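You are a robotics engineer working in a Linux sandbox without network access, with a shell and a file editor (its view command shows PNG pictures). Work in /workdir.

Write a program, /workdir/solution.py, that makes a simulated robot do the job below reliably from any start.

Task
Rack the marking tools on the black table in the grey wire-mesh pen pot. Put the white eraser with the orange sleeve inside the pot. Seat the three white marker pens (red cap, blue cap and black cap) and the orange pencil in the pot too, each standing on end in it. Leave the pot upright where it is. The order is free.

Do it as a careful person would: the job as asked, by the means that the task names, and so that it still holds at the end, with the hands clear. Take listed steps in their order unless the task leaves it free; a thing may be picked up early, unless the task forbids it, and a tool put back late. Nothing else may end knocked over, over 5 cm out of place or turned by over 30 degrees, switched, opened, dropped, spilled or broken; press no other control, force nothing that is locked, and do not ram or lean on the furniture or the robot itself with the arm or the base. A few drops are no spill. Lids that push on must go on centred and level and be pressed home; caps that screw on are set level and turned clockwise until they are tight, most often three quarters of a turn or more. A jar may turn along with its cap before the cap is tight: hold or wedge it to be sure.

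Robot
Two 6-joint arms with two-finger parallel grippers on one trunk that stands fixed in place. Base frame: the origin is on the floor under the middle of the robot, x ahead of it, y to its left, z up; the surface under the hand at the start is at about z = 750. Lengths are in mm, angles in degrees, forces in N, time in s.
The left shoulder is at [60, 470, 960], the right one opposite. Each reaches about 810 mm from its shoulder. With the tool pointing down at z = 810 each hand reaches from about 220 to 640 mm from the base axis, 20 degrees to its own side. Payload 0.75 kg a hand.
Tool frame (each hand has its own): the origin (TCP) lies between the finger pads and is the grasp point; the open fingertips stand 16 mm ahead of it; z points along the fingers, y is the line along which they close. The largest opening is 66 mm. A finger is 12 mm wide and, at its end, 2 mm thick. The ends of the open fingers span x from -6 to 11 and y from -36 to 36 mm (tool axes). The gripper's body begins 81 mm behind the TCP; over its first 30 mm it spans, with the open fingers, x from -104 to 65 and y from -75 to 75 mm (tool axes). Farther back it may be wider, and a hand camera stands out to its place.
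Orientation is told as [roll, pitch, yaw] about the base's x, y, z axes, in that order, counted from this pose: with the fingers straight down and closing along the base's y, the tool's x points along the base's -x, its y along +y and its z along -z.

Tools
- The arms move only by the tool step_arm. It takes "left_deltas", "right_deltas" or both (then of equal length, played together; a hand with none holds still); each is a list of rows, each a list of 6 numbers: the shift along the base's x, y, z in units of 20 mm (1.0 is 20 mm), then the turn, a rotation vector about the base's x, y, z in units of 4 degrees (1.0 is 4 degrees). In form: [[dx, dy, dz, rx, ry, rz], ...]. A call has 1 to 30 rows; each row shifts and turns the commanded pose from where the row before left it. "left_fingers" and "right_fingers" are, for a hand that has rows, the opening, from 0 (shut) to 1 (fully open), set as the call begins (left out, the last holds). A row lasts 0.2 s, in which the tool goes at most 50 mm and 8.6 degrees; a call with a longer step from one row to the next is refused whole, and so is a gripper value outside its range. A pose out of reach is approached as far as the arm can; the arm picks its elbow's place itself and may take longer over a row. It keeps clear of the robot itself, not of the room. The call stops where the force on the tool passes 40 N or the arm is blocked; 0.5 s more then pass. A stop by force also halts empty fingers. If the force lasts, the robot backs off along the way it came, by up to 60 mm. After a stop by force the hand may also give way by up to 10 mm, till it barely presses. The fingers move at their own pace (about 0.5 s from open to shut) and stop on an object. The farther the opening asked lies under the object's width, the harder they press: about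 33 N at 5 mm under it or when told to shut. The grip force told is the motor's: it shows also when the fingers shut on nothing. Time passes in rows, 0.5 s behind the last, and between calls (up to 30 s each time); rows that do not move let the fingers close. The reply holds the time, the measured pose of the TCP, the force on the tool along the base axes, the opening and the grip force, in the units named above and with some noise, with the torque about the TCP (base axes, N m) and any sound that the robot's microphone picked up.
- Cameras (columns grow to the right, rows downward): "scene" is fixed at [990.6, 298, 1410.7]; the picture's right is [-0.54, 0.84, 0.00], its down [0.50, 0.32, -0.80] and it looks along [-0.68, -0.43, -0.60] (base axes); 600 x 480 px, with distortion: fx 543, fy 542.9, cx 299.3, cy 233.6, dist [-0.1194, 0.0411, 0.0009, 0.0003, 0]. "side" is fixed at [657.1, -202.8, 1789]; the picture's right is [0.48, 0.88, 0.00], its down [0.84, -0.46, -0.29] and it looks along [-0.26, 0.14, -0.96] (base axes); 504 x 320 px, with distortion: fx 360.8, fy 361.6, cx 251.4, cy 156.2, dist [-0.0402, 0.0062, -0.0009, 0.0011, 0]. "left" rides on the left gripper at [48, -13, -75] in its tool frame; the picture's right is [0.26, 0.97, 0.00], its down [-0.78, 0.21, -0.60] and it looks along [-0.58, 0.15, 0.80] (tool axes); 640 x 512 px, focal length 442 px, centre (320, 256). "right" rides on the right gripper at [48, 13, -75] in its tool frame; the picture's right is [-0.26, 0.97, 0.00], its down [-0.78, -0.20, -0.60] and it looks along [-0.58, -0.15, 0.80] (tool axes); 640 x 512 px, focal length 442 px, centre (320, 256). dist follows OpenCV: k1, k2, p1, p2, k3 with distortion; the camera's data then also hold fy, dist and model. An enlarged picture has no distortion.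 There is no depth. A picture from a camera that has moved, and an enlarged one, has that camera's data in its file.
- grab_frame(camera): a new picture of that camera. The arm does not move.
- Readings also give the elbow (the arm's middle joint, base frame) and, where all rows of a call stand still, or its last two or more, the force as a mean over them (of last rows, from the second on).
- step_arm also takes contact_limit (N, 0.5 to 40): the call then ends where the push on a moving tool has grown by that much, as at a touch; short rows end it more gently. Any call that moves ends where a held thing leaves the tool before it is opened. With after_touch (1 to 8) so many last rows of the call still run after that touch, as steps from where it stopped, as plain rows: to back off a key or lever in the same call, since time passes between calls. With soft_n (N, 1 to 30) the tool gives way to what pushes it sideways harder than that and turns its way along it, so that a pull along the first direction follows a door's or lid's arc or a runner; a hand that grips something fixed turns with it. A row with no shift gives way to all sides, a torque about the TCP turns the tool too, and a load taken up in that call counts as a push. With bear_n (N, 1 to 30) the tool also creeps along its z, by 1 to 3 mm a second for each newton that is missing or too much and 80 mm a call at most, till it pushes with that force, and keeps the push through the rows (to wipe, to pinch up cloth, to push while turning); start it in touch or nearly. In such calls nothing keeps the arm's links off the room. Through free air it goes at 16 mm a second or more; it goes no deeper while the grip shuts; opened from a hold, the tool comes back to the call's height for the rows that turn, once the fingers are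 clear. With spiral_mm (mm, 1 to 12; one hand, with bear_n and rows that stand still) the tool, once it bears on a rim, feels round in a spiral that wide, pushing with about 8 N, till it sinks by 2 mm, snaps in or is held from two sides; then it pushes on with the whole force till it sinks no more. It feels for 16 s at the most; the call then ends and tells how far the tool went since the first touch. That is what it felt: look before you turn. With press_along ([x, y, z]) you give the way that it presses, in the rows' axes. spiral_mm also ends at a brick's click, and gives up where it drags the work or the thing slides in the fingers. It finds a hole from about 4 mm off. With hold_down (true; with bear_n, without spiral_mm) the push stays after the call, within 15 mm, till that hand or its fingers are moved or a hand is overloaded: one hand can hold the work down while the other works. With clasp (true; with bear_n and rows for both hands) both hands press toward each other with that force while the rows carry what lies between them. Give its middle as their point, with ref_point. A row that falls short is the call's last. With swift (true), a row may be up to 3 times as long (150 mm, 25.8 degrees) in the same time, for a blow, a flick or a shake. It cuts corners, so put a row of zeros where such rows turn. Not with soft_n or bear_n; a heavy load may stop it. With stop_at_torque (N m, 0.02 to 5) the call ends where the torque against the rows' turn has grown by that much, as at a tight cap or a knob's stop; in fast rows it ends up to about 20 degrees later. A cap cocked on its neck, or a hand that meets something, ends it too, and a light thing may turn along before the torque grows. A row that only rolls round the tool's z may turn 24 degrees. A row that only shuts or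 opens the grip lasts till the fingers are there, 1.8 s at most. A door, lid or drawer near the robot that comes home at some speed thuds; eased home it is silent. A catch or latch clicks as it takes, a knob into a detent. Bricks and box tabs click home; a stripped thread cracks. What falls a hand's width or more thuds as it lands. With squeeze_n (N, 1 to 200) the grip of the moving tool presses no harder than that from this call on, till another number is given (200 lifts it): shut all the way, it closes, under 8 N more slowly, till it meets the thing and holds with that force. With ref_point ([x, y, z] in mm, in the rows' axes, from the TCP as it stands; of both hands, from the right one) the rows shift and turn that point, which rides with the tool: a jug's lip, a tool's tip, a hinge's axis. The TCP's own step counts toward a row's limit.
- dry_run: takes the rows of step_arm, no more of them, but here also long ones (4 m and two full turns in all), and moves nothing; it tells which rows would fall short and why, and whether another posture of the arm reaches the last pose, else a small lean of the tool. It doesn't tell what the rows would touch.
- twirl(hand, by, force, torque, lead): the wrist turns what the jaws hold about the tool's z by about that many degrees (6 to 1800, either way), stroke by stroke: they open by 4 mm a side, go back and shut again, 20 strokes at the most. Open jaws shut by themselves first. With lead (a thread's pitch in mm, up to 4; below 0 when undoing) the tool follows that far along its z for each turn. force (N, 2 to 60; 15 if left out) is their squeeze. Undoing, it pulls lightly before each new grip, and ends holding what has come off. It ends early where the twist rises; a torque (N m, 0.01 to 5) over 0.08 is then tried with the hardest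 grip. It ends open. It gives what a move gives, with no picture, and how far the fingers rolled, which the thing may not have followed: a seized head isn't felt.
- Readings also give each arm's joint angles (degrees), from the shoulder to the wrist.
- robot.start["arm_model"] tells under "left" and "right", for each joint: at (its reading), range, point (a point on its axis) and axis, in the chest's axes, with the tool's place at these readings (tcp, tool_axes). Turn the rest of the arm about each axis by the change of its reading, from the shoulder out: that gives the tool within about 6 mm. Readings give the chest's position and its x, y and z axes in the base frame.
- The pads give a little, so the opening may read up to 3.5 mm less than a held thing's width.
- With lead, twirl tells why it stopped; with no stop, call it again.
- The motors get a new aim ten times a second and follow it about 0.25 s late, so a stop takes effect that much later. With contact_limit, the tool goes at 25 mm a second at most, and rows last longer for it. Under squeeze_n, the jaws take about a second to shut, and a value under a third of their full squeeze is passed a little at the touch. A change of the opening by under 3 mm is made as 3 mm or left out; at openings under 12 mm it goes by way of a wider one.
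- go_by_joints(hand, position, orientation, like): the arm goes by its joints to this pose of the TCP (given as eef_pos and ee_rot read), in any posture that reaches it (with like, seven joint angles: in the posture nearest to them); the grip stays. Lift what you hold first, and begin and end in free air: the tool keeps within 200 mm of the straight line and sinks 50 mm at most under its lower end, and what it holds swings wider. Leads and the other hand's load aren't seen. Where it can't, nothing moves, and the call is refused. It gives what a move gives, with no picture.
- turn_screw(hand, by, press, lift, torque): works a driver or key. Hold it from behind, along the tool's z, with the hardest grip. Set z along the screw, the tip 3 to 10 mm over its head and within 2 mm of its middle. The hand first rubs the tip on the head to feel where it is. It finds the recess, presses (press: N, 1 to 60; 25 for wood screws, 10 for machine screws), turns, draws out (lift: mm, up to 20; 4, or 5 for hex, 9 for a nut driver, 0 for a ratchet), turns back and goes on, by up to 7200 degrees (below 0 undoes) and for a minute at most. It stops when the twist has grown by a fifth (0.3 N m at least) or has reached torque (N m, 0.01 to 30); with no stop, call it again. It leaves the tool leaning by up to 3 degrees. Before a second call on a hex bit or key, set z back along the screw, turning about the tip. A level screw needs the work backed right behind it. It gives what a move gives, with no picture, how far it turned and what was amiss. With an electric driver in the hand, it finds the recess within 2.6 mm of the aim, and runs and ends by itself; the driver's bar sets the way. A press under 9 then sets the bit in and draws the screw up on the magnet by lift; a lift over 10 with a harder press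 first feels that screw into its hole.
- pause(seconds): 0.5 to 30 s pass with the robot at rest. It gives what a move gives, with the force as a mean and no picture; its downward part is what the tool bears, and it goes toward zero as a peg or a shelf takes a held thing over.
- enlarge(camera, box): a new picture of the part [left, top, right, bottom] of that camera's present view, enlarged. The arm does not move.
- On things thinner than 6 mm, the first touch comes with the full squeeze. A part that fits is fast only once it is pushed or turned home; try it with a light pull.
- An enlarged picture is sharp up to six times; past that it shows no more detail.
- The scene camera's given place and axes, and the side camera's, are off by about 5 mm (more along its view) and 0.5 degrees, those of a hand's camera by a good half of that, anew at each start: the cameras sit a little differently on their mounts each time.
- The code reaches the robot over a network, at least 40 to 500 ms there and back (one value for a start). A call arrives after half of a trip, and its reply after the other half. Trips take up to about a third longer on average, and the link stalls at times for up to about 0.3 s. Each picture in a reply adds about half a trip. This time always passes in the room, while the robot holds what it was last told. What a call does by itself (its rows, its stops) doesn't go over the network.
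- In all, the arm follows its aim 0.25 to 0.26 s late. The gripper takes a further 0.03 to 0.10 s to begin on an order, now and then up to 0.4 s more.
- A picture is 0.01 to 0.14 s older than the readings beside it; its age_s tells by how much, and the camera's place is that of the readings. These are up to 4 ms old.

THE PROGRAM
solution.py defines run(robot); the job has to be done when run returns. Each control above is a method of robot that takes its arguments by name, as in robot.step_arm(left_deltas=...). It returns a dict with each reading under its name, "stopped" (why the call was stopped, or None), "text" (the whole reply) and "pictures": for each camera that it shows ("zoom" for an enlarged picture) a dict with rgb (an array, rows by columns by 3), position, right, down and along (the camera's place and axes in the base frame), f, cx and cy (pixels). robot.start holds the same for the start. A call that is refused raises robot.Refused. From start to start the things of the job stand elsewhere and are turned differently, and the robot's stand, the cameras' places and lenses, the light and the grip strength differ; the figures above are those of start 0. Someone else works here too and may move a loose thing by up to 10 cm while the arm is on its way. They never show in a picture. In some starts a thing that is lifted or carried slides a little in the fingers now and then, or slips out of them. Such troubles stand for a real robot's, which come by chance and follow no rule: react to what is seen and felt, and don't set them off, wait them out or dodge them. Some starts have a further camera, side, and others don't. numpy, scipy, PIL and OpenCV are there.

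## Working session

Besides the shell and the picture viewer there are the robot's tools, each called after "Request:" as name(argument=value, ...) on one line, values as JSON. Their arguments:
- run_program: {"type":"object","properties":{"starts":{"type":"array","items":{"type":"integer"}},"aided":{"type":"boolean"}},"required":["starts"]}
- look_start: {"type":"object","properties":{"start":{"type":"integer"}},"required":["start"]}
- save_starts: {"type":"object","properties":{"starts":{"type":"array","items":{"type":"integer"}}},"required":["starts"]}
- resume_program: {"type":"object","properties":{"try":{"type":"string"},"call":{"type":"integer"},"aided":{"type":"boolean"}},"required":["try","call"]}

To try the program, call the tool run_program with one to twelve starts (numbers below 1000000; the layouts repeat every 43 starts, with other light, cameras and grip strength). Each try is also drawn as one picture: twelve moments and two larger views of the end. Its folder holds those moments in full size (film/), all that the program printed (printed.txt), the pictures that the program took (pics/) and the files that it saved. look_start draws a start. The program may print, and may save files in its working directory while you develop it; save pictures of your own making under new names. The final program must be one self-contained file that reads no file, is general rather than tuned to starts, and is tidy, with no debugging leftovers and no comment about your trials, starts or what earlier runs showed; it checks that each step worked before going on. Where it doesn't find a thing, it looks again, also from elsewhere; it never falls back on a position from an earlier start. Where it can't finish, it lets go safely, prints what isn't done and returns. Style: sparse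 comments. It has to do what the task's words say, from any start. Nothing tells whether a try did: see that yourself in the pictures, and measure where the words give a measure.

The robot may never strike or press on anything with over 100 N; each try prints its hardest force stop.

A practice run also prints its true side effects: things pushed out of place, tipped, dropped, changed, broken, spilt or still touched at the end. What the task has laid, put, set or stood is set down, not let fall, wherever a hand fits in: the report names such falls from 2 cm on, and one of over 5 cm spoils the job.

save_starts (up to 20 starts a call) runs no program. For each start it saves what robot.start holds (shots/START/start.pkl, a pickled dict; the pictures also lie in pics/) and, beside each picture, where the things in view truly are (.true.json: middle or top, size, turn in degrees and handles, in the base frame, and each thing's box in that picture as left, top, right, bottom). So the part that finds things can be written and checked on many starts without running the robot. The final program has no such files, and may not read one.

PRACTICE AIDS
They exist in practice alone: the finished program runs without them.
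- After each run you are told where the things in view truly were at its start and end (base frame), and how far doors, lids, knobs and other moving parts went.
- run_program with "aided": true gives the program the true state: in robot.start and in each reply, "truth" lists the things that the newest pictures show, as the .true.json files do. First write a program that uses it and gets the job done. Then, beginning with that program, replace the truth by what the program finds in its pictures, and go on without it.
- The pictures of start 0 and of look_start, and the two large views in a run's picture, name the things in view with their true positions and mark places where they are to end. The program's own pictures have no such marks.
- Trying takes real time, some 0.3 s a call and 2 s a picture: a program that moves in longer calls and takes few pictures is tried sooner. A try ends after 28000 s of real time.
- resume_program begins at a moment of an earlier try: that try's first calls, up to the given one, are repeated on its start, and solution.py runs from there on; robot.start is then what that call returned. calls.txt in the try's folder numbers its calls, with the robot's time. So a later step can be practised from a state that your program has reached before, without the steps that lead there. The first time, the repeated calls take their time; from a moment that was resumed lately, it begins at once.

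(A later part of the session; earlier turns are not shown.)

```bash
cd /workdir/dev && cat d_search.py e_kin.py f_belief.py
```

```text
# ---------------------------------------------------------------- searching the table

AREA_MIDDLE, AREA_HALF = vec(480, 0), vec(350, 680)
CELL = 2.0


def plan_view(view, centre, half, z):
    """The picture laid on the level z, in a box about centre."""
    x, y = (c + np.arange(-int(h / CELL), int(h / CELL) + 1) * CELL for c, h in zip(centre, half))
    points = np.stack(np.broadcast_arrays(x[None], y[:, None], z), -1)
    uv = view.pixels(points)
    zoom = view.scale(np.r_[centre, z]) * CELL
    rgb = cv2.GaussianBlur(view.rgb, (0, 0), min(0.4 * zoom, 2)) if zoom > 1.5 else view.rgb
    seen = view.shows(uv) & ((points - view.pose.p) @ view.pose.R[:, 2] > 30)
    return sample(rgb, uv), seen, points[..., :2]


def pot_places(view, centre, half, count):
    total = 0
    for z, share in ((97.6, 1.0), (10.8, 0.6)):
        rgb, seen, points = plan_view(view, centre, half + 50, TABLE + z)
        level = np.log(rgb.mean(2) + 12)
        thin = cv2.morphologyEx(level, cv2.MORPH_TOPHAT, np.ones((7, 7), np.uint8))
        r = np.hypot(*grid(50, CELL).T).reshape(51, 51)
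        ring, beside = np.exp(-((r - 39.3) / 1.8) ** 2), np.exp(-((r - 47) / 2.5) ** 2)
        kernel = (ring / ring.sum() - beside / beside.sum()).astype(np.float32)
        total = total + share * cv2.filter2D(np.minimum(thin, 0.45) * seen, -1, kernel)
    total, points, out = total[25:-25, 25:-25], points[25:-25, 25:-25], []
    for _ in range(count):
        at = points[np.unravel_index(np.argmax(total), total.shape)]
        out.append(lying("pot", *at, 0))
        total[norm(points - at, axis=-1) < 14] = -9
    return out


class Turned:
    """Plan views turned so that things at one angle lie along their rows."""

    def __init__(self, maps, degrees):
        h, w = maps[0].shape
        c, s = abs(math.cos(rad(degrees))), abs(math.sin(rad(degrees)))
        size = (int(w * c + h * s), int(w * s + h * c))
        self.warp = cv2.getRotationMatrix2D((w / 2, h / 2), degrees, 1)
        self.warp[:, 2] += (size[0] - w) / 2, (size[1] - h) / 2
        self.maps = [cv2.warpAffine(m, self.warp, size, borderMode=cv2.BORDER_REPLICATE) for m in maps]
        self.size, self.means, self.way = (w, h), {}, 1

    def box(self, layer, x, length, width, y=0):
        key = layer, int(length / CELL) | 1, int(width / CELL) | 1
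        if key not in self.means:
            self.means[key] = cv2.blur(self.maps[layer], key[1:])
        return np.roll(self.means[key], (-round(y / CELL), -round(self.way * x / CELL)), (0, 1))

    def stripe(self, layer, x, length, width, beside, full):
        out = np.maximum(self.box(layer, x, length, width, beside), self.box(layer, x, length, width, -beside))
        return np.minimum((self.box(layer, x, length, width) - out) / full, 1)

    def likeness(self, name):
        box, stripe = self.box, self.stripe
        if name == "pencil":
            parts = [stripe(ORANGE, x, 22, 2, 10, 0.6) for x in (-37, -12, 12, 37)]
            beyond = np.maximum(box(ORANGE, 70, 12, 2), box(ORANGE, -62, 12, 2))
            score = 0.5 * np.min(parts, 0) + 0.5 * np.mean(parts, 0) - 0.2 * beyond
        elif name == "eraser":
            sleeve = np.minimum(stripe(ORANGE, -12, 30, 16, 22, 0.5), stripe(GREY, -12, 30, 16, 22, 0.3) + 0.4)
            tip = np.minimum((box(WHITE, 19, 16, 14) - box(WHITE, -12, 30, 16)) / 0.5, 1)
            tail = np.minimum((box(ORANGE, -24, 10, 16) - box(ORANGE, -42, 10, 16)) / 0.5, 1)
            score = 0.5 * np.minimum(sleeve, tip + 0.3) + 0.15 * (tip + tail + stripe(WHITE, 19, 16, 10, 22, 0.7))
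        else:
            barrel = np.sort([stripe(WHITE, x, 24, 6, 18, 0.7) for x in (-45, -20, 4)], 0)
            ends = np.minimum(box(WHITE, 8, 14, 6) - box(WHITE, 30, 14, 6), box(WHITE, -49, 14, 6) - box(WHITE, -69, 14, 6))
            score = 0.3 * barrel[0] + 0.18 * barrel[1] + 0.12 * barrel[2] + 0.4 * np.minimum(ends, 1)
            if name == "black marker":
                tints = [stripe(layer, x, 34, 6, 18, 0.4) for layer in (RED, BLUE) for x in (44, -85)]
                score -= 0.5 * np.maximum(np.max(tints, 0), 0)
            else:
                cap = stripe(RED if name == "red marker" else BLUE, 44, 38, 6, 18, 0.5)
                score = np.minimum(0.5 * (score + cap), 2 * cap)
        return cv2.warpAffine(score, self.warp, self.size, flags=cv2.WARP_INVERSE_MAP | cv2.INTER_LINEAR)


def lying_places(view, names, centre, half, count):
    rgb, seen, points = plan_view(view, centre, half + 90, TABLE + 7)
    if not seen.any():
        return {name: [] for name in names}
    stack = layers_of(rgb)
    level = stack[GREY] + 25
    maps = [np.log(stack[WHITE] + 15), np.log(level), stack[RED] / level, stack[BLUE] / level, stack[ORANGE] / level]
    maps = [np.where(seen, m, np.median(m[seen])).astype(np.float32) for m in maps]
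    best = {name: (np.full(seen.shape, -9, np.float32), np.zeros(seen.shape)) for name in names}
    for degrees in range(0, 180, 5):
        turned = Turned(maps, degrees)
        for turned.way in (1, -1):
            for name, (top, yaw) in best.items():
                score = turned.likeness(name)
                yaw[score > top] = rad(degrees) + (turned.way < 0) * math.pi
                np.maximum(top, score, out=top)
    out = {name: [] for name in names}
    for name, (top, yaw) in best.items():
        top, yaw, at = (a[45:-45, 45:-45] for a in (top, yaw, points))
        for _ in range(count):
            k = np.unravel_index(np.argmax(top), top.shape)
            if top[k] > 0.15:
                out[name].append(lying(name, *at[k], yaw[k]))
            offset = np.abs((at - at[k]) @ rot_z(yaw[k])[:2, :2])
            top[(offset[..., 0] < 0.5 * SHAPES[name].length) & (offset[..., 1] < 14)] = -9
    return out


def twin(name, pose):
    """The pose end for end that is easily mistaken for this one."""
    return pose @ Pose(({"black marker": -41.0, "pencil": -1.5}[name], 0, 0), rot_z(math.pi))


def strip(view, pose, x0, x1, ys):
    """Mean colours along lines that run beside a thing's axis, as seen from the camera."""
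    side = unit(np.cross(pose.R[:, 0], pose.p - view.pose.p))
    points = pose.p + np.linspace(x0, x1, 12)[None, :, None] * pose.R[:, 0] + ys[:, None, None] * side
    uv = view.pixels(points)
    seen = view.shows(uv).all(0) & ~view.blocked(points.mean(0), None)
    return sample(view.rgb, uv)[:, seen].mean(1) if seen.sum() > 5 else None


def right_way_round(view, name, pose):
    """Positive as far as the view speaks for this pose rather than its twin."""
    marks = []
    for option in (pose, twin(name, pose)):
        if name == "pencil":
            ends = [strip(view, option, *x, np.linspace(-1.5, 1.5, 3)) for x in ((46, 55), (-56, -49))]
            if any(end is None for end in ends):
                return 0.0
            warmth = [(end[:, 0] - end[:, 2]).mean() / (end.mean() + 25) for end in ends]
            marks.append(4 * (warmth[0] - warmth[1]))
        else:
            across = strip(view, option, 34, 62, np.arange(-13, 13.1, 1))
            if across is None:
                return 0.0
            marks.append(math.log(np.log(across.mean(1) + 8).std() + 0.02))
    return marks[0] - marks[1]


def settle(view, name, pose, doubt=0.0):
    """Fits a thing that rests on the table; doubt is how far off the camera's height may be."""
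    tilt = doubt / 2.5
    pose = refine([view], name, pose, spread(6, 6, doubt, tilt, tilt, 0 if name == "pot" else 6))
    return Trace(view, name, pose).match(), pose


def search(view, names, centre=None, reach=0, doubt=0.0, count=3):
    """For each name, the places on the table where it may be, as (match, pose), best first."""
    centre, half = (AREA_MIDDLE, AREA_HALF) if centre is None else (centre[:2], vec(reach, reach))
    flat = [name for name in names if name != "pot"]
    places = lying_places(view, flat, centre, half, count) if flat else {}
    if "pot" in names:
        places["pot"] = pot_places(view, centre, half, count)
    out = {}
    for name, poses in places.items():
        out[name] = []
        for pose in poses:
            shifts = (-8, 0, 8) if name == "pencil" else (0,)
            match, pose = max((settle(view, name, pose @ Pose((x, 0, 0)), doubt) for x in shifts), key=lambda e: e[0])
            if name in ("pencil", "black marker") and right_way_round(view, name, pose) < 0:
                match, pose = settle(view, name, twin(name, pose), doubt)
            out[name].append((match, pose))
        out[name].sort(key=lambda entry: -entry[0])
    return out


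# ---------------------------------------------------------------- arm geometry

UPPER, FORE, HAND, BEND = 305.9, 300.0, 199.7, rad(11.25)
SIDE = {"left": 1, "right": -1}
SHOULDER = {hand: vec(60, 470 * side, 960) for hand, side in SIDE.items()}
LEAST = np.radians([-170, -98, 33, -168, 16, -168])
MOST = np.radians([170, 66, 165, 168, 121, 168])
EASY = np.radians([10, 10, 25, 25, 20, 25])


def chain(hand, q):
    """Elbow, wrist and tool pose."""
    waist = rot_z(q[0])
    elbow = SHOULDER[hand] + UPPER * (waist @ rot_y(q[1] + BEND)[:, 2])
    fore = waist @ rot_y(q[1] + q[2])
    wrist = elbow + FORE * fore[:, 2]
    R = fore @ rot_z(q[3]) @ rot_y(q[4]) @ rot_z(q[5])
    return elbow, wrist, Pose(wrist + HAND * R[:, 2], R)


def solve(hand, tool):
    x, y, z = tool.p - HAND * tool.R[:, 2] - SHOULDER[hand]
    d = math.sqrt(x * x + y * y + z * z)
    if not 60 < d < UPPER + FORE:
        return None
    waist, line = math.atan2(y, x), math.atan2(math.hypot(x, y), z)
    above = math.acos((UPPER ** 2 + d * d - FORE ** 2) / (2 * UPPER * d))
    below = math.acos((FORE ** 2 + d * d - UPPER ** 2) / (2 * FORE * d))
    M = (rot_z(waist) @ rot_y(line + below)).T @ tool.R
    return vec(waist, line - above - BEND, above + below + BEND, math.atan2(M[1, 2], M[0, 2]),
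               math.atan2(math.hypot(M[0, 2], M[1, 2]), M[2, 2]), math.atan2(M[2, 1], -M[2, 0]))


def awkwardness(q):
    """Grows near the joints' limits, a stretched elbow and a straight wrist."""
    room = -1 if q is None else np.minimum(q - LEAST, MOST - q)
    return math.inf if np.min(room) < 0 else float((np.maximum(1 - room / EASY, 0) ** 2).sum())


def loads(q):
    """The levers by which gravity bends each joint."""
    sp, cp = math.sin(q[1] + q[2]), math.cos(q[1] + q[2])
    s4, c4, s5, c5 = math.sin(q[3]), math.cos(q[3]), math.sin(q[4]), math.cos(q[4])
    shoulder = 0.95 * math.sin(q[1] + BEND) + 0.7 * sp + 0.4 * (cp * c4 * s5 + sp * c5)
    return vec(0, shoulder, sp, -sp * s4 * s5, cp * s5 + c4 * sp * c5, 0)


def pointing(azimuth, tilt):
    return rot_z(azimuth) @ rot_y(-tilt) @ DOWN


def finger_points(opening):
    z = vec(16, 11, 6, 1, -4, -9, -14, -20, -26, -33, -42, -50, -58)
    x0, x1, y0, y1 = (np.interp(-z, -FINGER[:, 0], FINGER[:, k]) for k in range(1, 5))
    return np.vstack([np.c_[x, side * (opening / 2 + y), z, 0 * z]
                      for side in (-1, 1) for x in (x0, (x0 + x1) / 2, x1) for y in (y0, y1)])


def finger_balls(opening):
    return np.array([(2, side * (opening / 2 + y), z, r) for side in (-1, 1)
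                     for y, z, r in ((2, 10, 7), (6, -4, 12), (13, -24, 19), (17, -48, 27))])


def body_balls(hand):
    rail = [(0, y, -88, 23) for y in np.linspace(-60, 60, 7)]
    return np.array(rail + [(50, -13 * SIDE[hand], -79, 15), (-52, 0, -112, 30), (-80, 0, -112, 32),
                            (0, 0, -125, 40), (0, 0, -160, 42), (0, 0, -200, 50)])


def link_balls(hand, q):
    elbow, wrist, _ = chain(hand, q)
    t = np.linspace(0, 0.86, 7)[:, None]
    return np.c_[elbow + t * (wrist - elbow), np.full(len(t), 40)]


# ---------------------------------------------------------------- what is known

# Joint offsets, base shift, give of the joints under load, and the camera's seat on the hand.
ARM_DOUBT = np.r_[np.radians([0.7, 0.6, 0.6, 2.4, 2.4, 2.4]), 7, 7, 4, np.radians([0, 0.3, 0.3, 0.2, 0.2, 0]),
                  2.2, 2.2, 3.5, np.radians([0.25] * 3)]
ARM_FLEX = np.radians([0, 0, 0, 0.2, 0.15, 0])
ARM_SLACK = spread(0.8, 0.8, 1.0, 0.2, 0.2, 0.15)
CAMERA_DOUBT = spread(8, 8, 8, 0.7, 0.7, 0.7)


def on_table(name, reach, turn):
    return spread(reach, reach, 0.2, 0.1, 0.1, 0 if name == "pot" else turn)


class Belief:
    """One Gaussian over the errors of arms and cameras and over the poses of the things."""

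    def __init__(self):
        sizes = {hand: len(ARM_DOUBT) for hand in HANDS}
        sizes.update(dict.fromkeys([hand + " slack" for hand in HANDS] + ["scene", "side"] + list(SHAPES), 6))
        ends = np.cumsum(list(sizes.values()))
        self.slot = {key: np.arange(end - size, end) for (key, size), end in zip(sizes.items(), ends)}
        self.x, self.P = np.zeros(ends[-1]), np.zeros((ends[-1],) * 2)
        self.base, self.holder, self.q, self.mount = {}, {}, {}, {}
        for hand in HANDS:
            self.reset(hand, np.diag(ARM_DOUBT ** 2))
            self.reset(hand + " slack", ARM_SLACK)
        for camera in ("scene", "side"):
            self.reset(camera, CAMERA_DOUBT)

    def reset(self, key, cov):
        k = self.slot[key]
        self.x[k], self.P[k], self.P[:, k] = 0, 0, 0
        self.P[np.ix_(k, k)] = cov

    def loosen(self, key, cov):
        self.P[np.ix_(self.slot[key], self.slot[key])] += cov

    def arm_at(self, hand, q):
        keep = math.exp(-norm(q - self.q.get(hand, q)) / rad(40))
        k = self.slot[hand + " slack"]
        self.x[k] *= keep
        self.P[k] *= keep
        self.P[:, k] *= keep
        self.loosen(hand + " slack", (1 - keep ** 2) * ARM_SLACK)
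        self.q[hand] = q

    def put(self, name, pose, cov, hand=None):
        """Starts a thing afresh: in the room, or in the tool frame of a hand."""
        self.base[name], self.holder[name] = pose, hand
        self.reset(name, cov)

    def drop(self, name):
        self.base.pop(name, None)
        self.holder.pop(name, None)

    def bend(self, hand, q, x):
        k = x[self.slot[hand]]
        return k[:6] + (ARM_FLEX + k[9:15]) * loads(q)

    def tool(self, hand, x=None, q=None):
        """Where the tool truly is at these joint readings."""
        x, q = self.x if x is None else x, self.q[hand] if q is None else q
        slack = x[self.slot[hand + " slack"]]
        return chain(hand, q + self.bend(hand, q, x))[2].moved(x[self.slot[hand][6:9]] + slack[:3], slack[3:])

    def joints(self, hand, tool):
        """The joint readings at which the tool is truly there."""
        slack = self.x[self.slot[hand + " slack"]]
        q = solve(hand, tool.moved(-self.x[self.slot[hand][6:9]] - slack[:3], -slack[3:]))
        return None if q is None else q - self.bend(hand, q, self.x)

    def camera(self, view, x=None):
        x = self.x if x is None else x
        error = x[self.slot[view.camera][-6:]]
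        if view.camera not in HANDS:
            return view.told.moved(error[:3], error[3:])
        return self.tool(view.camera, x) @ self.mount[view.camera] @ Pose(error[:3], rot_of(error[3:]))

    def own_pose(self, name, x=None):
        d = (self.x if x is None else x)[self.slot[name]]
        return self.base[name].moved(d[:3], d[3:])

    def pose(self, name, x=None):
        hand = self.holder[name]
        return self.tool(hand, x) @ self.own_pose(name, x) if hand else self.own_pose(name, x)

    def balls(self, skip=()):
        return {name: placed(SHAPES[name].balls, self.pose(name)) for name in self.base
                if name != "pot" and name not in skip}

    def apparent(self, view, names):
        """The slots that bear on these things in this view, and their poses in it as those change."""
        carriers = {view.camera} | {self.holder[name] for name in names if self.holder[name]}
        keys = sorted(carriers) + [hand + " slack" for hand in HANDS if hand in carriers] + list(names)
        k = np.concatenate([self.slot[key] for key in keys])
        k = k[np.diag(self.P)[k] > 0]

        def place(d):
            x = self.x.copy()
            x[k] += d
            back = view.pose @ self.camera(view, x).inv()
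            return [back @ self.pose(name, x) for name in names]

        return k, place

    def doubt(self, view, name):
        """The covariance of a thing's pose as this view would show it."""
        k, place = self.apparent(view, [name])
        here = place(np.zeros(len(k)))[0]
        J = np.array([place(1e-4 * e)[0].minus(here) for e in np.eye(len(k))]).T / 1e-4
        return J @ self.P[np.ix_(k, k)] @ J.T

    def learn(self, view, found, limit=40):
        """Takes in the things found in a view, unless that strains what is known beyond the limit."""
        k, place = self.apparent(view, list(found))
        before = self.P[np.ix_(k, k)]
        d, after, strain = fit([(view, name) for name in found], place, before, (3, 4, 2.5), list(found.values()))
        if strain > limit:
            return False
        scale = np.sqrt(np.diag(before))
        gain = np.linalg.solve(before / np.outer(scale, scale), self.P[k] / scale[:, None]).T / scale
        self.x += gain @ d
        self.P -= gain @ (before - after) @ gain.T
        self.P = (self.P + self.P.T) / 2
        view.pose = self.camera(view)
        return True
```

```bash
cd /workdir/dev && cat g_arm.py h_eyes.py
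```

```text
# ---------------------------------------------------------------- moving

SAG = np.radians([0, 1.0, 0.35, 0.46, 0.3, 0])
PLAY = np.radians([0.15, 0.95, 0.4, 0.18, 0.2, 0.18])
FULL_OPENING = 66.0


class Setback(Exception):
    pass


def eased(count):
    t = np.arange(1, count + 1) / count
    return t * t * (3 - 2 * t)


def between(start, goal, lift, t):
    """A way between two postures, on which the shoulder rises by lift."""
    return start + t * t * (3 - 2 * t) * (goal - start) - vec(0, lift * math.sin(math.pi * t), 0, 0, 0, 0)


class Arms:
    """Drives the arms by their joints, allowing for their sag and for the friction that makes them lag."""

    def __init__(self, robot, belief):
        self.robot, self.belief = robot, belief
        self.read, self.opening, self.asked = {}, {}, dict.fromkeys(HANDS, FULL_OPENING)
        self.note(robot.start)
        self.command = {hand: chain(hand, q - SAG * loads(q))[2] for hand, q in belief.q.items()}
        for hand in HANDS:
            belief.mount[hand] = self.read[hand].inv() @ View(robot.start["pictures"][hand], hand).told

    def note(self, reply):
        for hand in HANDS:
            R = Rotation.from_euler("xyz", reply[hand + "_ee_rot"], degrees=True).as_matrix() @ DOWN
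            self.read[hand], self.opening[hand] = Pose(reply[hand + "_eef_pos"], R), reply[hand + "_gripper_width"]
            q = solve(hand, self.read[hand])
            if q is not None:
                self.belief.arm_at(hand, q)

    def jump(self, hand, q):
        """A free move by the robot's own planner, after which the commanded pose is known exactly."""
        tool, side = chain(hand, q)[2], -SIDE[hand]
        like = np.degrees([side * q[0], q[1], 0, q[2], side * q[3], q[4], side * q[5]])
        angles = Rotation.from_matrix(tool.R @ DOWN).as_euler("xyz", degrees=True)
        reply = self.robot.go_by_joints(hand=hand, position=tool.p.tolist(), orientation=angles.tolist(), like=like.tolist())
        self.note(reply)
        self.command[hand] = self.read[hand] if reply["stopped"] else tool

    def send(self, hand, tools, opening=None):
        """Plays commanded poses; returns why the arm stopped, if it did."""
        rows, last = [], self.command[hand]
        for tool in tools:
            d = tool.minus(last)
            parts = int(max(norm(d[:3]) / 48, norm(d[3:]) / rad(8.4))) + 1
            rows += [(np.r_[d[:3] / 20, np.degrees(d[3:]) / 4] / parts).tolist()] * parts
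            last = tool
        fingers = {}
        if opening is not None:
            self.asked[hand], fingers = opening, {hand + "_fingers": min(opening / FULL_OPENING, 1.0)}
        for first in range(0, len(rows), 30):
            reply = self.robot.step_arm(**{hand + "_deltas": rows[first:first + 30]}, **fingers)
            self.note(reply)
            if reply["stopped"]:
                self.command[hand] = self.read[hand]
                return reply["stopped"]
        self.command[hand] = last
        return None

    def follow(self, hand, path, opening=None):
        """Takes the joints along these readings."""
        q, aim = self.belief.q[hand], solve(hand, self.command[hand])
        lead = np.zeros(6) if aim is None else aim - q + SAG * loads(q)
        tools = []
        for goal in path:
            step, q = goal - q, goal
            inside = np.clip(lead, -PLAY, PLAY)
            excess = (lead - inside) * math.exp(-norm(step) / rad(25)) * ((lead - inside) * step > -1e-7)
            lead = np.clip(inside + 15 * step, -PLAY, PLAY) + excess
            tools.append(chain(hand, q - SAG * loads(q) + lead)[2])
        return self.send(hand, tools, opening)

    def swing(self, hand, goal, lift, slowness=1.0, opening=None):
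        """Moves through the joints' own space; returns why it stopped, if it did."""
        q = self.belief.q[hand]
        tools = [chain(hand, between(q, goal, lift, t))[2] for t in np.linspace(0, 1, 9)]
        steps = np.array([b.minus(a) for a, b in zip(tools, tools[1:])])
        size = np.maximum(norm(steps[:, :3], axis=1) / 26, norm(steps[:, 3:], axis=1) / rad(5.5)).sum()
        return self.follow(hand, [between(q, goal, lift, t) for t in eased(int(slowness * size) + 3)], opening)

    def line(self, hand, goal, pace=12.0, opening=None):
        """Moves the tool straight to a true pose; returns why it stopped, if it did."""
        start = self.belief.tool(hand)
        d = goal.minus(start)
        count = int(max(norm(d[:3]), 150 * norm(d[3:])) / pace) + 2
        path = [self.belief.joints(hand, start.toward(goal, t)) for t in eased(count)]
        if any(q is None for q in path):
            raise Setback(f"the {hand} arm can't go straight there")
        return self.follow(hand, path, opening)

    def go(self, hand, goal, within=4.0, points=((0, 0, 10),), pace=12.0, opening=None):
        """Moves straight and corrects until these points of the tool frame are near their goals."""
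        for attempt in range(4):
            stopped = self.line(hand, goal, pace / (1 + attempt), opening)
            if stopped and "force" not in stopped:
                raise Setback(f"the {hand} arm stopped: {stopped}")
            miss = (self.belief.tool(hand)(points) - goal(points)) * (1, 1, 0.6)
            if norm(miss, axis=1).max() < within:
                break
        return norm(miss, axis=1).max()

    def grip(self, hand, opening):
        self.send(hand, [self.command[hand]] * 4, opening)
        return self.opening[hand]


# ---------------------------------------------------------------- looking

ENOUGH = {"pot": 0.2, "eraser": 0.5, "pencil": 0.42, "red marker": 0.42, "blue marker": 0.42, "black marker": 0.33}
HELD = spread(3, 0.5, 3, 1, 4, 1)


def tinted(view, pose):
    """Whether a marker's barrel has a red or a blue cap at either end."""
    for option in (pose, twin("black marker", pose)):
        cap = strip(view, option, 28, 60, vec(-3, 0, 3))
        if cap is not None:
            r, g, b = cap.mean(0)
            if max(r - max(g, b), b - r) > 0.3 * (cap.mean() + 25):
                return True
    return False


class Eyes:
    def __init__(self, robot, belief, arms):
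        self.robot, self.belief, self.arms = robot, belief, arms
        self.fixed = {camera: View(picture, camera) for camera, picture in robot.start["pictures"].items()
                      if camera in ("scene", "side")}
        self.racked = []
        self.facing = {}

    def view(self, camera, about=None, reach=0):
        """A new picture, if asked enlarged about a point; None where that point is out of the picture."""
        if about is None:
            picture = self.robot.grab_frame(camera=camera)["pictures"][camera]
        else:
            wide = self.fixed[camera]
            wide.pose = self.belief.camera(wide)
            uv, half = wide.pixels(about), max(reach * wide.scale(about), 20)
            if np.any(uv < 0) or np.any(uv > wide.size):
                return None
            box = np.r_[np.maximum(uv - half, 0), np.minimum(uv + half, wide.size - 1)]
            picture = self.robot.enlarge(camera=camera, box=[int(v) for v in box])["pictures"]["zoom"]
        view = View(picture, camera)
        if camera in HANDS:
            tool = view.told @ self.belief.mount[camera].inv()
            self.belief.arm_at(camera, solve(camera, tool))
            hide_fingers(view, tool, self.arms.opening[camera])
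        self.furnish(view)
        return view

    def furnish(self, view):
        view.pose = self.belief.camera(view)
        view.blockers = self.belief.balls()
        for hand in HANDS:
            if hand != view.camera:
                gripper = np.vstack([finger_balls(self.arms.opening[hand]), body_balls(hand)])
                view.blockers[hand] = np.vstack([placed(gripper, self.belief.tool(hand)),
                                                 link_balls(hand, self.belief.q[hand])])

    def plausible(self, view, name, match, pose):
        if match < ENOUGH[name] or name == "black marker" and tinted(view, pose):
            return False
        return name == "pot" or "pot" not in self.belief.base or norm((pose.p - self.belief.pose("pot").p)[:2]) > 40

    def locate(self, view, name, reach=0):
        """The pose in which the view shows a thing, or None; reach widens the search on the table."""
        expected, cov = self.belief.pose(name), self.belief.doubt(view, name)
        sigma = math.sqrt(np.linalg.eigvalsh(cov[:3, :3])[-1])
        if not reach and Trace(view, name, expected).in_sight() < (0.3 if sigma < 8 else 0.15):
            return None
        options = []
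        if sigma < 8:
            pose = refine([view], name, expected, 2 * cov + spread(1, 1, 0.5, 0.3, 0.3, 0.5), 2 * sigma + 2)
            options.append((Trace(view, name, pose).match(), pose))
        if self.belief.holder[name] or name in self.racked:
            return options[0][1] if options and options[0][0] > ENOUGH[name] else None
        if not options or options[0][0] < ENOUGH[name] + 0.2:
            doubt = min(math.sqrt(cov[2, 2]), 8)
            options += search(view, [name], expected.p, min(3 * sigma + 12, 90) + reach, doubt, 2)[name]
        options = [(match, pose) for match, pose in options if self.plausible(view, name, match, pose)]
        return max(options, key=lambda entry: entry[0])[1] if options else None

    def turn_about(self, view, name, pose):
        """Weighs up which way round the pencil or the black marker lies, and returns its pose in the view."""
        known = self.belief.pose(name)
        if pose.R[:, 0] @ known.R[:, 0] < 0:
            pose = twin(name, pose)
        evidence = right_way_round(view, name, pose) * min(view.scale(pose.p), 1.5)
        self.facing[name] = self.facing.get(name, 0) + float(np.clip(evidence, -3, 3))
        if self.facing[name] < 0:
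            self.facing[name] *= -1
            self.belief.put(name, twin(name, known), on_table(name, 30, 15))
            pose = twin(name, pose)
        return settle(view, name, pose, 2)[1]

    def has_moved(self, view, name, pose):
        cov = self.belief.doubt(view, name)
        floor = 1.5 + 0.3 * math.sqrt(np.diag(cov)[:3].max())
        k = [0, 1] if name == "pot" else [0, 1, 5]
        miss = pose.minus(self.belief.pose(name))[k]
        return miss @ np.linalg.solve((cov + spread(floor, floor, 0, 0, 0, 2))[np.ix_(k, k)], miss) > 16

    def lay(self, name, pose):
        self.belief.put(name, lying(name, *pose.p[:2], heading(pose.R[:, 0])), on_table(name, 40, 20))

    def observe(self, view, names=None, hunt=None):
        """Learns from a view; returns the things that it confirms."""
        belief, found = self.belief, {}
        for name in [name for name in names or belief.base if name in belief.base]:
            pose = self.locate(view, name, 120 if name == hunt else 0)
            if pose is None:
                continue
            if not belief.holder[name] and name not in self.racked:
                if name in ("pencil", "black marker"):
                    pose = self.turn_about(view, name, pose)
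                if self.has_moved(view, name, pose):
                    self.lay(name, pose)
            found[name] = pose
        if not found or belief.learn(view, found):
            return set(found)
        for left_out in found if len(found) > 1 else ():
            rest = {name: pose for name, pose in found.items() if name != left_out}
            if belief.learn(view, rest, 25):
                return set(rest)
        return set()

    def discover(self, view, names, centre=None, reach=0, doubt=0.0):
        """Searches a view for things whose places aren't known."""
        found = {}
        for name, options in search(view, names, centre, reach, doubt).items():
            options = [pose for match, pose in options if self.plausible(view, name, match, pose)]
            if options:
                found[name], self.facing[name] = options[0], 0.3
                self.lay(name, options[0])
        if found:
            self.belief.learn(view, found)
        return set(found)
```

```bash
cd /workdir/dev && cat i_plan.py j_job.py z_debug.py x1.py dv.py
```

```text
# ---------------------------------------------------------------- planning

POT = SHAPES["pot"]
STAND_FRONT, STAND_TOP = 178, 845


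class Room:
    """What the hands have to keep clear of."""

    def __init__(self, belief, skip=()):
        self.pot = belief.pose("pot").p if "pot" in belief.base else None
        self.balls = np.vstack(list(belief.balls(skip).values()) + [np.array([(0, 0, 0, 1.0)])])

    def gap(self, balls, table=True):
        (x, y, z), r = balls[:, :3].T, balls[:, 3]
        gaps = [np.maximum(x - STAND_FRONT, z - STAND_TOP), np.maximum(np.hypot(x - 60, np.abs(y) - 470) - 100, z - 1000),
                (cdist(balls[:, :3], self.balls[:, :3]) - self.balls[:, 3]).min(1)]
        if table:
            gaps.append(z - TABLE)
        if self.pot is not None:
            wall = np.abs(np.hypot(x - self.pot[0], y - self.pot[1]) - (POT.radius + POT.inner) / 2)
            gaps.append(np.hypot(wall, np.maximum(z - TABLE - POT.height + 1.7, 0)) - 1.8)
        return float((np.min(gaps, 0) - r).min())

    def arm_gap(self, hand, q, tool, carried=None):
        balls = [finger_balls(FULL_OPENING), body_balls(hand)] + ([] if carried is None else [carried])
        return self.gap(np.vstack([placed(np.vstack(balls), tool), link_balls(hand, q)]))


def route(belief, hand, goal, room, carried=None):
    """How far the shoulder has to rise on the way to a posture."""
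    start, ts = belief.q[hand], np.linspace(0, 1, 25)
    best = (-math.inf, 0)
    for lift in np.radians([0, 5, 10, 16, 24, 34, 46]):
        path = [between(start, goal, lift, t) for t in ts]
        gaps = np.array([room.arm_gap(hand, q, belief.tool(hand, q=q), carried) for q in path])
        wanted = np.minimum(35, np.minimum(gaps[0] - 4 + 150 * ts, gaps[-1] - 4 + 150 * (1 - ts)))
        best = max(best, (min((gaps - wanted).min(), 0), -lift))
        if best[0] >= 0:
            break
    return -best[1]


def viewpoint(belief, hand, room, target, azimuth, tilt, distance, rolled=False):
    """The posture nearest to the wished one from which the hand's camera sees a target past the fingers."""
    best = (math.inf, None)
    for turn in np.radians([0, 20, -20, 45, -45, 75, -75, 110, -110]):
        for more in np.radians([0, 15, 30]):
            for farther in (0, 50, 110, 190):
                R = pointing(azimuth + turn, tilt + more) @ rot_z(math.pi * rolled)
                ray = vec(48, 0, -75) + (distance + farther) * vec(-0.4, 0, 0.92)
                tool = Pose(target - R @ ray, R)
                q = belief.joints(hand, tool)
                cost = abs(turn) + 1.5 * more + farther / 120 + awkwardness(q)
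                if cost < best[0] and room.arm_gap(hand, q, tool) > 45:
                    best = (cost, q)
    return best[1]


def approach_opening(name):
    return SHAPES[name].width + 16


def grasp_pose(name, pose, end, tilt, inset):
    """The tool, pointing along a lying thing, with its fingertips on the table at inset from one end."""
    along = -end * unit(pose.R[:, 0] * (1, 1, 0))
    R = pointing(heading(along), tilt)
    spot = pose.p - along * (SHAPES[name].length / 2 - inset)
    return Pose(vec(*spot[:2], TABLE) - R @ vec(8, 0, 16), R)


def end_inset(name, end):
    return {"eraser": 7, "pencil": 24 if end > 0 else 14}.get(name, 13)


def grasp_cost(belief, hand, room, name, tool):
    """Awkwardness and closeness to other things, on the table and on the way down to it."""
    cost = 0
    for rise in (0, 25, 60):
        raised = tool.moved(rise * UP)
        q = belief.joints(hand, raised)
        cost += awkwardness(q) / 2
        if cost == math.inf:
            return cost
        fingers = room.gap(placed(finger_points(approach_opening(name)), raised), table=False)
        body = room.gap(np.vstack([placed(body_balls(hand), raised), link_balls(hand, q)]))
        if fingers < 2 or body < 7:
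            return math.inf
        cost += max(0, 1 - fingers / 12) + max(0, 1 - body / 22)
    return cost


class Placing:
    """Where a held thing goes in the pot, and the line along which the tool takes it there."""

    def __init__(self, cost, tool, way, azimuth):
        self.cost, self.tool, self.way, self.azimuth = cost, tool, way, azimuth

    def raised(self, height):
        return self.tool.moved(self.way * height / self.way[2])


def foot_of(name, grip):
    """The free end of a held thing and the direction from it to the fingers, in the tool frame."""
    back = grip.R[:, 0] * -np.sign(grip.p @ grip.R[:, 0])
    return grip.p - back * SHAPES[name].length / 2, back


def reach_cost(belief, hand, room, placing, opening):
    cost = 0
    for height in (0, 30, 70, 130):
        tool = placing.raised(height)
        q = belief.joints(hand, tool)
        cost += awkwardness(q) / 3
        if cost == math.inf:
            return cost
        if height < 100:
            fingers = room.gap(placed(finger_points(opening), tool))
            body = room.gap(np.vstack([placed(body_balls(hand), tool), link_balls(hand, q)]))
            if fingers < 1 or body < 5:
                return math.inf
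            cost += max(0, 1 - fingers / 6) + max(0, 1 - body / 18)
    return cost


def eraser_placing(belief, hand, room, grip, azimuths):
    """The fingers take the eraser as far down as they fit into the pot."""
    thing, fingers = placed(SHAPES["eraser"].balls, grip), finger_points(SHAPES["eraser"].width + 5)
    depths = []
    for tilt in np.radians([5, 12, 19, 26]):
        R = pointing(0, tilt) @ rot_z(math.pi)
        hand_points, thing_points = placed(fingers, Pose(R=R)), placed(thing, Pose(R=R))
        for x in np.arange(-12, 13, 2.0):
            points = np.vstack([hand_points, thing_points])
            outside = np.hypot(points[:, 0] + x, points[:, 1]) + points[:, 3] > POT.inner - 2.5
            lowest = (thing_points[:, 2] - thing_points[:, 3]).min()
            z = max(POT.height + 2.5 - (points[outside, 2] - points[outside, 3]).min(), POT.floor - lowest)
            depths.append((z + lowest - POT.floor, Pose((x, 0, z), R)))
    drop, local = min(depths, key=lambda entry: entry[0])
    best = Placing(math.inf, None, UP, 0)
    for azimuth in azimuths:
        option = Placing(0, Pose(vec(*room.pot[:2], TABLE), rot_z(azimuth)) @ local, UP, azimuth)
        option.cost = drop / 8 + reach_cost(belief, hand, room, option, SHAPES["eraser"].width)
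        option.drop = drop
        best = min(best, option, key=lambda placing: placing.cost)
    return best


def free_lines(name, room):
    """Feet on the pot's floor and directions along which a pen goes in, with the gap that it keeps."""
    r = SHAPES[name].radius
    feet = grid(34, 2.5)
    feet = feet[norm(feet, axis=1) < POT.inner - r - 1.5]
    leans = np.array([(0, 0)] + [math.tan(rad(lean)) * bearing(rad(a))[:2] for lean in (6, 12, 18) for a in range(0, 360, 30)])
    feet, leans = np.repeat(feet, len(leans), 0), np.tile(leans, (len(feet), 1))
    wall = POT.inner - r - np.maximum(norm(feet, axis=1) - 2, norm(feet + leans * (POT.height - POT.floor), axis=1))
    feet, leans, wall = feet[wall > 2], leans[wall > 2], wall[wall > 2]
    feet = np.c_[feet + room.pot[:2], np.full(len(feet), TABLE + POT.floor)]
    ways = unit(np.c_[leans, np.ones(len(leans))])
    gap = wall
    for ball in room.balls[norm(room.balls[:, :2] - room.pot[:2], axis=1) < 70]:
        gap = np.minimum(gap, norm(np.cross(ball[:3] - feet, ways), axis=1) - ball[3] - r)
    return feet, ways, gap


def pen_placing(belief, hand, room, name, grip, azimuths, lines, toward):
    feet, ways, gap = lines
    foot, back = foot_of(name, grip)
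    slant = math.atan2(back[0], -back[2])
    best, options = Placing(math.inf, None, UP, 0), []
    for azimuth in azimuths:
        R = pointing(azimuth, slant) @ rot_z(math.pi)
        if awkwardness(belief.joints(hand, Pose(room.pot + 60 * UP - R @ foot, R))) > 3:
            continue
        f = bearing(azimuth if toward is None else toward)
        cost = (0.25 * np.maximum(4.5 - gap, 0) ** 2 + 0.06 * ((feet - room.pot) @ f + 30)
                + 4 * norm(ways[:, :2] - 0.2 * f[:2], axis=1) + 0.02 * np.abs((feet - room.pot) @ np.cross(UP, f)))
        options += [(cost[k], azimuth, R, k) for k in np.argsort(cost)[:25]]
    for cost, azimuth, R, k in sorted(options, key=lambda entry: entry[0]):
        if cost < best.cost:
            R = rot_of(turn_between(R @ back, ways[k])) @ R
            option = Placing(0, Pose(feet[k] - R @ foot, R), ways[k], azimuth)
            option.cost = cost + reach_cost(belief, hand, room, option, SHAPES[name].width + 8)
            option.gap = gap[k]
            best = min(best, option, key=lambda placing: placing.cost)
    return best


# ---------------------------------------------------------------- the job

ORDER = ["eraser", "pencil", "red marker", "blue marker", "black marker"]
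AZIMUTHS = np.radians(np.arange(-150, 151, 15))


class Job:
    def __init__(self, robot):
        self.belief = Belief()
        self.arms = Arms(robot, self.belief)
        self.eyes = Eyes(robot, self.belief, self.arms)
        self.racked = self.eyes.racked
        self.calibrated, self.toward = set(), None

    def held(self, hand):
        return [name for name, holder in self.belief.holder.items() if holder == hand]

    def travel(self, hand, goal, opening=None):
        held = self.held(hand)
        carried = placed(SHAPES[held[0]].balls, self.belief.own_pose(held[0])) if held else None
        for slowness in (1, 1.5, 2.5, 4):
            lift = route(self.belief, hand, goal, Room(self.belief, held), carried)
            stopped = self.arms.swing(hand, goal, lift, slowness, opening)
            if not stopped:
                return
            if "force" not in stopped:
                break
        raise Setback(f"the {hand} arm stopped: {stopped}")

    def parking(self, hand):
        return solve(hand, Pose((280, 500 * SIDE[hand], 1080), DOWN))

    def park(self, hand):
        if np.abs(self.belief.q[hand] - self.parking(hand)).max() > rad(6):
            self.travel(hand, self.parking(hand))

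    def look(self, hand, hunt=None):
        return self.eyes.observe(self.eyes.view(hand), hunt=hunt)

    def calibrate(self, hand):
        """Looks at the things from several sides, which tells how the arm truly stands."""
        belief = self.belief
        near = sorted(belief.base, key=lambda name: norm(belief.pose(name).p - SHOULDER[hand] - vec(330, -200 * SIDE[hand], 0)))
        target = np.mean([belief.pose(name).p for name in near[:2] + ["pot"]], 0)
        outward = heading(target - SHOULDER[hand])
        for turn, tilt, distance, rolled in ((0, 10, 380, False), (60, 20, 300, False), (50, 40, 330, True),
                                             (-60, 20, 300, False), (-50, 40, 330, True)):
            q = viewpoint(belief, hand, Room(belief), target, outward + rad(turn), rad(tilt), distance, rolled)
            if q is not None:
                self.travel(hand, q)
                self.look(hand)
        self.calibrated.add(hand)

    def placing(self, hand, name, grip, azimuths=AZIMUTHS, lines=None):
        room = Room(self.belief, [name])
        if name == "eraser":
            return eraser_placing(self.belief, hand, room, grip, azimuths)
        return pen_placing(self.belief, hand, room, name, grip, azimuths, lines or free_lines(name, room), self.toward)

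    def plan(self, name, hands=HANDS):
        """The best grasp from which a thing can go straight into the pot: cost, hand, end, tilt."""
        pose, room = self.belief.pose(name), Room(self.belief, [name])
        lines = None if name == "eraser" else free_lines(name, room)
        best = (math.inf, None, 0, 0)
        for hand in hands:
            for end in (1, -1):
                for tilt in np.radians([40, 47, 32, 24]):
                    tool = grasp_pose(name, pose, end, tilt, end_inset(name, end))
                    cost = grasp_cost(self.belief, hand, room, name, tool) + abs(tilt - rad(40))
                    if cost < best[0]:
                        cost += self.placing(hand, name, tool.inv() @ pose, lines=lines).cost
                        if cost < best[0]:
                            best = (cost, hand, end, tilt)
        return best

    def pick(self, name, hand, end, tilt):
        belief, arms = self.belief, self.arms
        grasp = lambda: grasp_pose(name, belief.pose(name), end, tilt, end_inset(name, end))
        self.travel(hand, belief.joints(hand, grasp().moved(60 * UP)), approach_opening(name))
        for height in (60, 16):
            arms.go(hand, grasp().moved(height * UP), 6 if height > 20 else 2.5)
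            if name not in self.look(hand):
                raise Setback(f"the {name} isn't where it was")
        arms.go(hand, grasp().moved(8 * UP), 2.0, pace=5)
        arms.line(hand, grasp().moved(-4 * UP), 3)
        width = arms.grip(hand, 0)
        if not -5 < width - SHAPES[name].width < 5:
            raise Setback(f"the fingers missed the {name}")
        grip = grasp().inv() @ belief.pose(name)
        belief.put(name, grip, HELD, hand)
        tool = belief.tool(hand)
        arms.line(hand, tool.moved(20 * UP), 5)
        arms.line(hand, tool.moved(70 * UP))
        self.look(hand)

    def look_at_pot(self, hand):
        self.look(hand)
        for camera in self.eyes.fixed:
            view = self.eyes.view(camera, self.belief.pose("pot").p + 110 * UP, 150)
            if view:
                self.eyes.observe(view, ["pot"] + self.held(hand))

    def seat(self, name, hand):
        belief, arms = self.belief, self.arms
        placing = self.placing(hand, name, belief.own_pose(name))
        if placing.cost == math.inf:
            raise Setback(f"no way into the pot for the {name}")
        top = 150 if name != "eraser" else 115
        self.travel(hand, belief.joints(hand, placing.raised(top)))
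        self.look_at_pot(hand)
        foot = foot_of(name, belief.own_pose(name))[0]
        for height in (105, 70, 35, 12):
            placing = self.placing(hand, name, belief.own_pose(name), [placing.azimuth]) if height > 100 else placing
            arms.go(hand, placing.raised(height), 2.0, (foot, (0, 0, 10)), 8)
            if height in (105, 35):
                self.look(hand)
        arms.go(hand, placing.raised(0), 2.0, (foot, (0, 0, 10)), 4)
        self.look_at_pot(hand)
        if name != "eraser" and self.toward is None:
            self.toward = heading(placing.way)
        pose = belief.pose(name)
        arms.grip(hand, max(SHAPES[name].width + (5 if name == "eraser" else 8), 14))
        belief.put(name, pose, spread(5, 5, 3, 10, 10, 10))
        self.racked.append(name)
        tool = belief.tool(hand)
        out = UP if name == "eraser" else -tool.R[:, 2]
        arms.line(hand, tool.moved(45 * out), 6)
        arms.line(hand, tool.moved(45 * out + 60 * UP))
        self.eyes.view(hand)
        for camera in self.eyes.fixed:
            self.eyes.view(camera, belief.pose("pot").p + 70 * UP, 100)
        self.contents()

    def rack(self, name):
        cost, hand, end, tilt = self.plan(name)
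        if hand is None:
            raise Setback(f"no way to take the {name}")
        for other in HANDS:
            if other != hand:
                self.park(other)
        if hand not in self.calibrated:
            self.calibrate(hand)
        pose = self.belief.pose(name)
        q = viewpoint(self.belief, hand, Room(self.belief), pose.p, heading(-end * pose.R[:, 0]), rad(10), 240)
        self.travel(hand, q, FULL_OPENING)
        if name not in self.look(hand, name):
            raise Setback(f"the {name} isn't where it was")
        cost, hand, end, tilt = self.plan(name, [hand])
        if hand is None:
            raise Setback(f"no way to take the {name}")
        self.pick(name, hand, end, tilt)
        self.seat(name, hand)

    def run(self):
        for hand in HANDS:
            self.arms.jump(hand, self.parking(hand))
        self.eyes.discover(self.eyes.view("scene"), list(SHAPES))
        if "side" in self.eyes.fixed:
            self.eyes.observe(self.eyes.view("side"), TOOLS)
        for name in ORDER:
            try:
                self.rack(name)
            except Setback as trouble:
                print(trouble)
                for hand in HANDS:
                    if self.held(hand):
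                        return
                    self.arms.line(hand, self.belief.tool(hand).moved(60 * UP), opening=40)
        for hand in HANDS:
            self.park(hand)


def run(robot):
    Job(robot).run()


import pickle, copy, time, traceback
np.set_printoptions(precision=1, suppress=True, linewidth=220)
KIND = {'pot': 'pen pot', 'eraser': 'eraser', 'pencil': 'orange pencil'}
class Spy:
    def __init__(s, robot):
        s.robot, s.start, s.Refused = robot, robot.start, robot.Refused
        s.n, s.t, s.truth, s.pic, s.log = 0, 0, robot.start.get('truth', []), None, []
    def __getattr__(s, name):
        def call(**k):
            o = getattr(s.robot, name)(**k); s.n += 1; s.t = o.get('t', s.t); s.truth = o.get('truth', s.truth)
            if o.get('pictures'):
                (c, p), = list(o['pictures'].items())[:1]; s.pic = (s.n, c, {a: b for a, b in p.items() if a != 'rgb'})
            if o.get('stopped'): print(f'[{s.n}] STOP', o['stopped'])
            extra = [l for l in o['text'].split('\n') if any(w in l.lower() for w in ('sound', 'thud', 'click', 'heard', 'slid', 'left the'))]
            if extra: print(f'[{s.n}] TEXT', extra)
            s.last = o
            return o
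        return call
def true_of(spy, name, pose):
    c = [t for t in spy.truth if t['name'] == KIND.get(name, 'marker pen')]
    mid = pose.p + (49 * UP if name == 'pot' else 0)
    return min(c, key=lambda t: norm(t['centre'] - mid)) if c else None
def tell(spy, belief, name):
    P = belief.pose(name); t = true_of(spy, name, P)
    if t is None: return name[:5]
    e = P.p + (49 * UP if name == 'pot' else 0) - t['centre']
    s = f'{name[:5]}{e}'
    if name != 'pot' and t.get('tilt'):
        a = P.R[:, 0]; s += f' az {math.degrees(heading(a)):.0f} el {math.degrees(math.asin(a[2])):.0f} (true yaw {t.get("yaw")} tilt {t.get("tilt")} z {t.get("foot_top_z")})'
    return s
def run(robot):
    spy = Spy(robot); job = Job(spy); B = job.belief
    def hook(obj, name, after=None, before=None):
        f = getattr(obj, name)
        def g(*a, **k):
            if before: before(*a, **k)
            r = f(*a, **k)
            if after: after(r, *a, **k)
            return r
        setattr(obj, name, g)
    def snap(r, camera, *a, **k):
        if r is not None:
            r.call = spy.pic[0]
            spy.log.append(dict(pic=spy.pic, camera=camera, belief=copy.deepcopy({k: getattr(B, k) for k in ('x', 'P', 'base', 'holder', 'q', 'mount')}),
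                                opening=dict(job.arms.opening), truth=spy.truth, racked=list(job.racked), facing=dict(job.eyes.facing)))
    hook(job.eyes, 'view', snap)
    def seen(r, view, *a, **k):
        print(f'[{view.call}] t={spy.t:.0f} {view.camera}:', '; '.join(tell(spy, B, n) + f' m{Trace(view, n, B.pose(n)).match():.2f}' for n in sorted(r)))
    hook(job.eyes, 'observe', seen); hook(job.eyes, 'discover', seen)
    hook(job.arms, 'go', lambda r, hand, goal, *a, **k: print(f'[{spy.n}] go {goal.p} miss {r:.1f} off {B.tool(hand).p - goal.p} F {spy.last.get(hand + "_ft_force")}'))
    hook(job.arms, 'grip', lambda r, hand, w: print(f'[{spy.n}] grip {w} -> {r} tool {B.tool(hand).p} lowest {B.tool(hand)([[8, 0, 16]])[0]}'))
    hook(job, 'travel', lambda r, hand, goal, *a, **k: print(f'[{spy.n}] travel {hand} {np.degrees(goal).round()} err {np.degrees(B.q[hand] - goal)}'))
    hook(job, 'rack', before=lambda name, *a: print('=====', name))
    hook(job, 'plan', lambda r, *a, **k: print('plan', r))
    hook(job.eyes, 'lay', lambda r, name, pose: print('lay', name, pose.p))
    if 'extra' in globals(): extra(job, spy, hook)
    t0 = time.process_time()
    try: job.run()
    except Exception: print(traceback.format_exc())
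    print('cpu', round(time.process_time() - t0), 'calls', spy.n, 'pictures', len(spy.log))
    for h in HANDS: k = B.x[B.slot[h]]; print(h, np.degrees(k[:6]), k[6:9], k[15:18], 'sd', np.sqrt(np.diag(B.P))[B.slot[h]][15:18])
    pickle.dump(spy.log, open('log.pkl', 'wb'))
def extra(job, spy, hook):
    B = job.belief
    def contents():
        pot = B.pose('pot').p; tp = np.array(true_of(spy, 'pot', B.pose('pot'))['centre'], float)
        for t in spy.truth:
            if norm((t['centre'] - tp)[:2]) < 60: print('   TRUE', t, 'rel', t['centre'] - tp)
        for name in job.racked:
            P = B.pose(name); t = true_of(spy, name, P)
            if t is None: continue
            c = np.array(t['centre'], float) + (pot - tp) * (1, 1, 0)
            a = bearing(rad(t['yaw'])); tilt = rad(t['tilt'])
            opts = [a * s1 * math.cos(tilt) + UP * math.sin(tilt) for s1 in (1, -1)]
            L = SHAPES[name].length / 2
            u = min(opts, key=lambda u: norm((c - u * L - pot)[:2]))
            B.put(name, Pose(c, rot_of(turn_between(vec(1, 0, 0), u))) if name != 'eraser' else Pose(c, rot_z(heading(u)) @ rot_y(-tilt)), spread(2, 2, 2, 3, 3, 3))
    job.contents = contents
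    hook(job, 'placing', lambda r, hand, name, grip, az=None, lines=None: r.tool is not None and lines is None and B.holder[name] and print('placing', round(r.cost, 1), 'az', math.degrees(r.azimuth), 'way', r.way * 100, 'foot', r.tool(foot_of(name, grip)[0]) - B.pose('pot').p, getattr(r, 'gap', None), getattr(r, 'drop', None)))
import pickle, json, glob, os, sys, time
np.set_printoptions(precision=1, suppress=True, linewidth=200)
def truth_things(tr, view=None):
    out=[]
    for t in tr:
        n={'pen pot':'pot','eraser':'eraser','orange pencil':'pencil','marker pen':'marker'}.get(t['name'])
        if n: out.append((n,t))
    return out
def start_truth(i):
    s=pickle.load(open(f'/workdir/shots/{i}/start.pkl','rb'))
    v=View(s['pictures']['scene'],'scene'); res={}
    for n,t in truth_things(json.load(open(f'/workdir/shots/{i}/pics/000_scene.true.json'))['things']):
        x,y,_=t['centre']; yaw=rad(t['yaw'])
        if n=='marker':
            P=lying('red marker',x,y,yaw); P=P.moved(P.R[:,1]*-0.0)
            c=np.median(sample(v.rgb,v.pixels(P([[a,b,0] for a in range(30,60,4) for b in (-3,0,3)]))),0)
            res.setdefault('m',[]).append((c,P))
        else: res[n]=lying(n,x,y,yaw)
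    m=res.pop('m'); m.sort(key=lambda a:a[0][0]-a[0][2])
    for n,(c,P) in zip(['blue marker','black marker','red marker'],m): res[n]=P
    return s,res
def draw(view, items, gain=1.0):
    im=np.clip(view.rgb[...,::-1]*gain,0,255).astype(np.uint8).copy()
    im[view.clear<0.5]=im[view.clear<0.5]//2+np.array([40,0,0],np.uint8)
    for it in items:
        name,pose=it[:2]; col=it[2] if len(it)>2 else (0,255,0)
        t=Trace(view,name,pose)
        for u in t.uv[t.weight>0]:
            if np.all(np.abs(u)<3000): cv2.circle(im,(int(round(u[0]*4)),int(round(u[1]*4))),4,col,-1,cv2.LINE_AA,2)
    return im
from mont import mont
def tool_pose(o,h): return Pose(o[h+'_eef_pos'], Rotation.from_euler('xyz',o[h+'_ee_rot'],degrees=True).as_matrix()@DOWN)
def deg6(d): return np.r_[d[:3],np.degrees(d[3:])]
```

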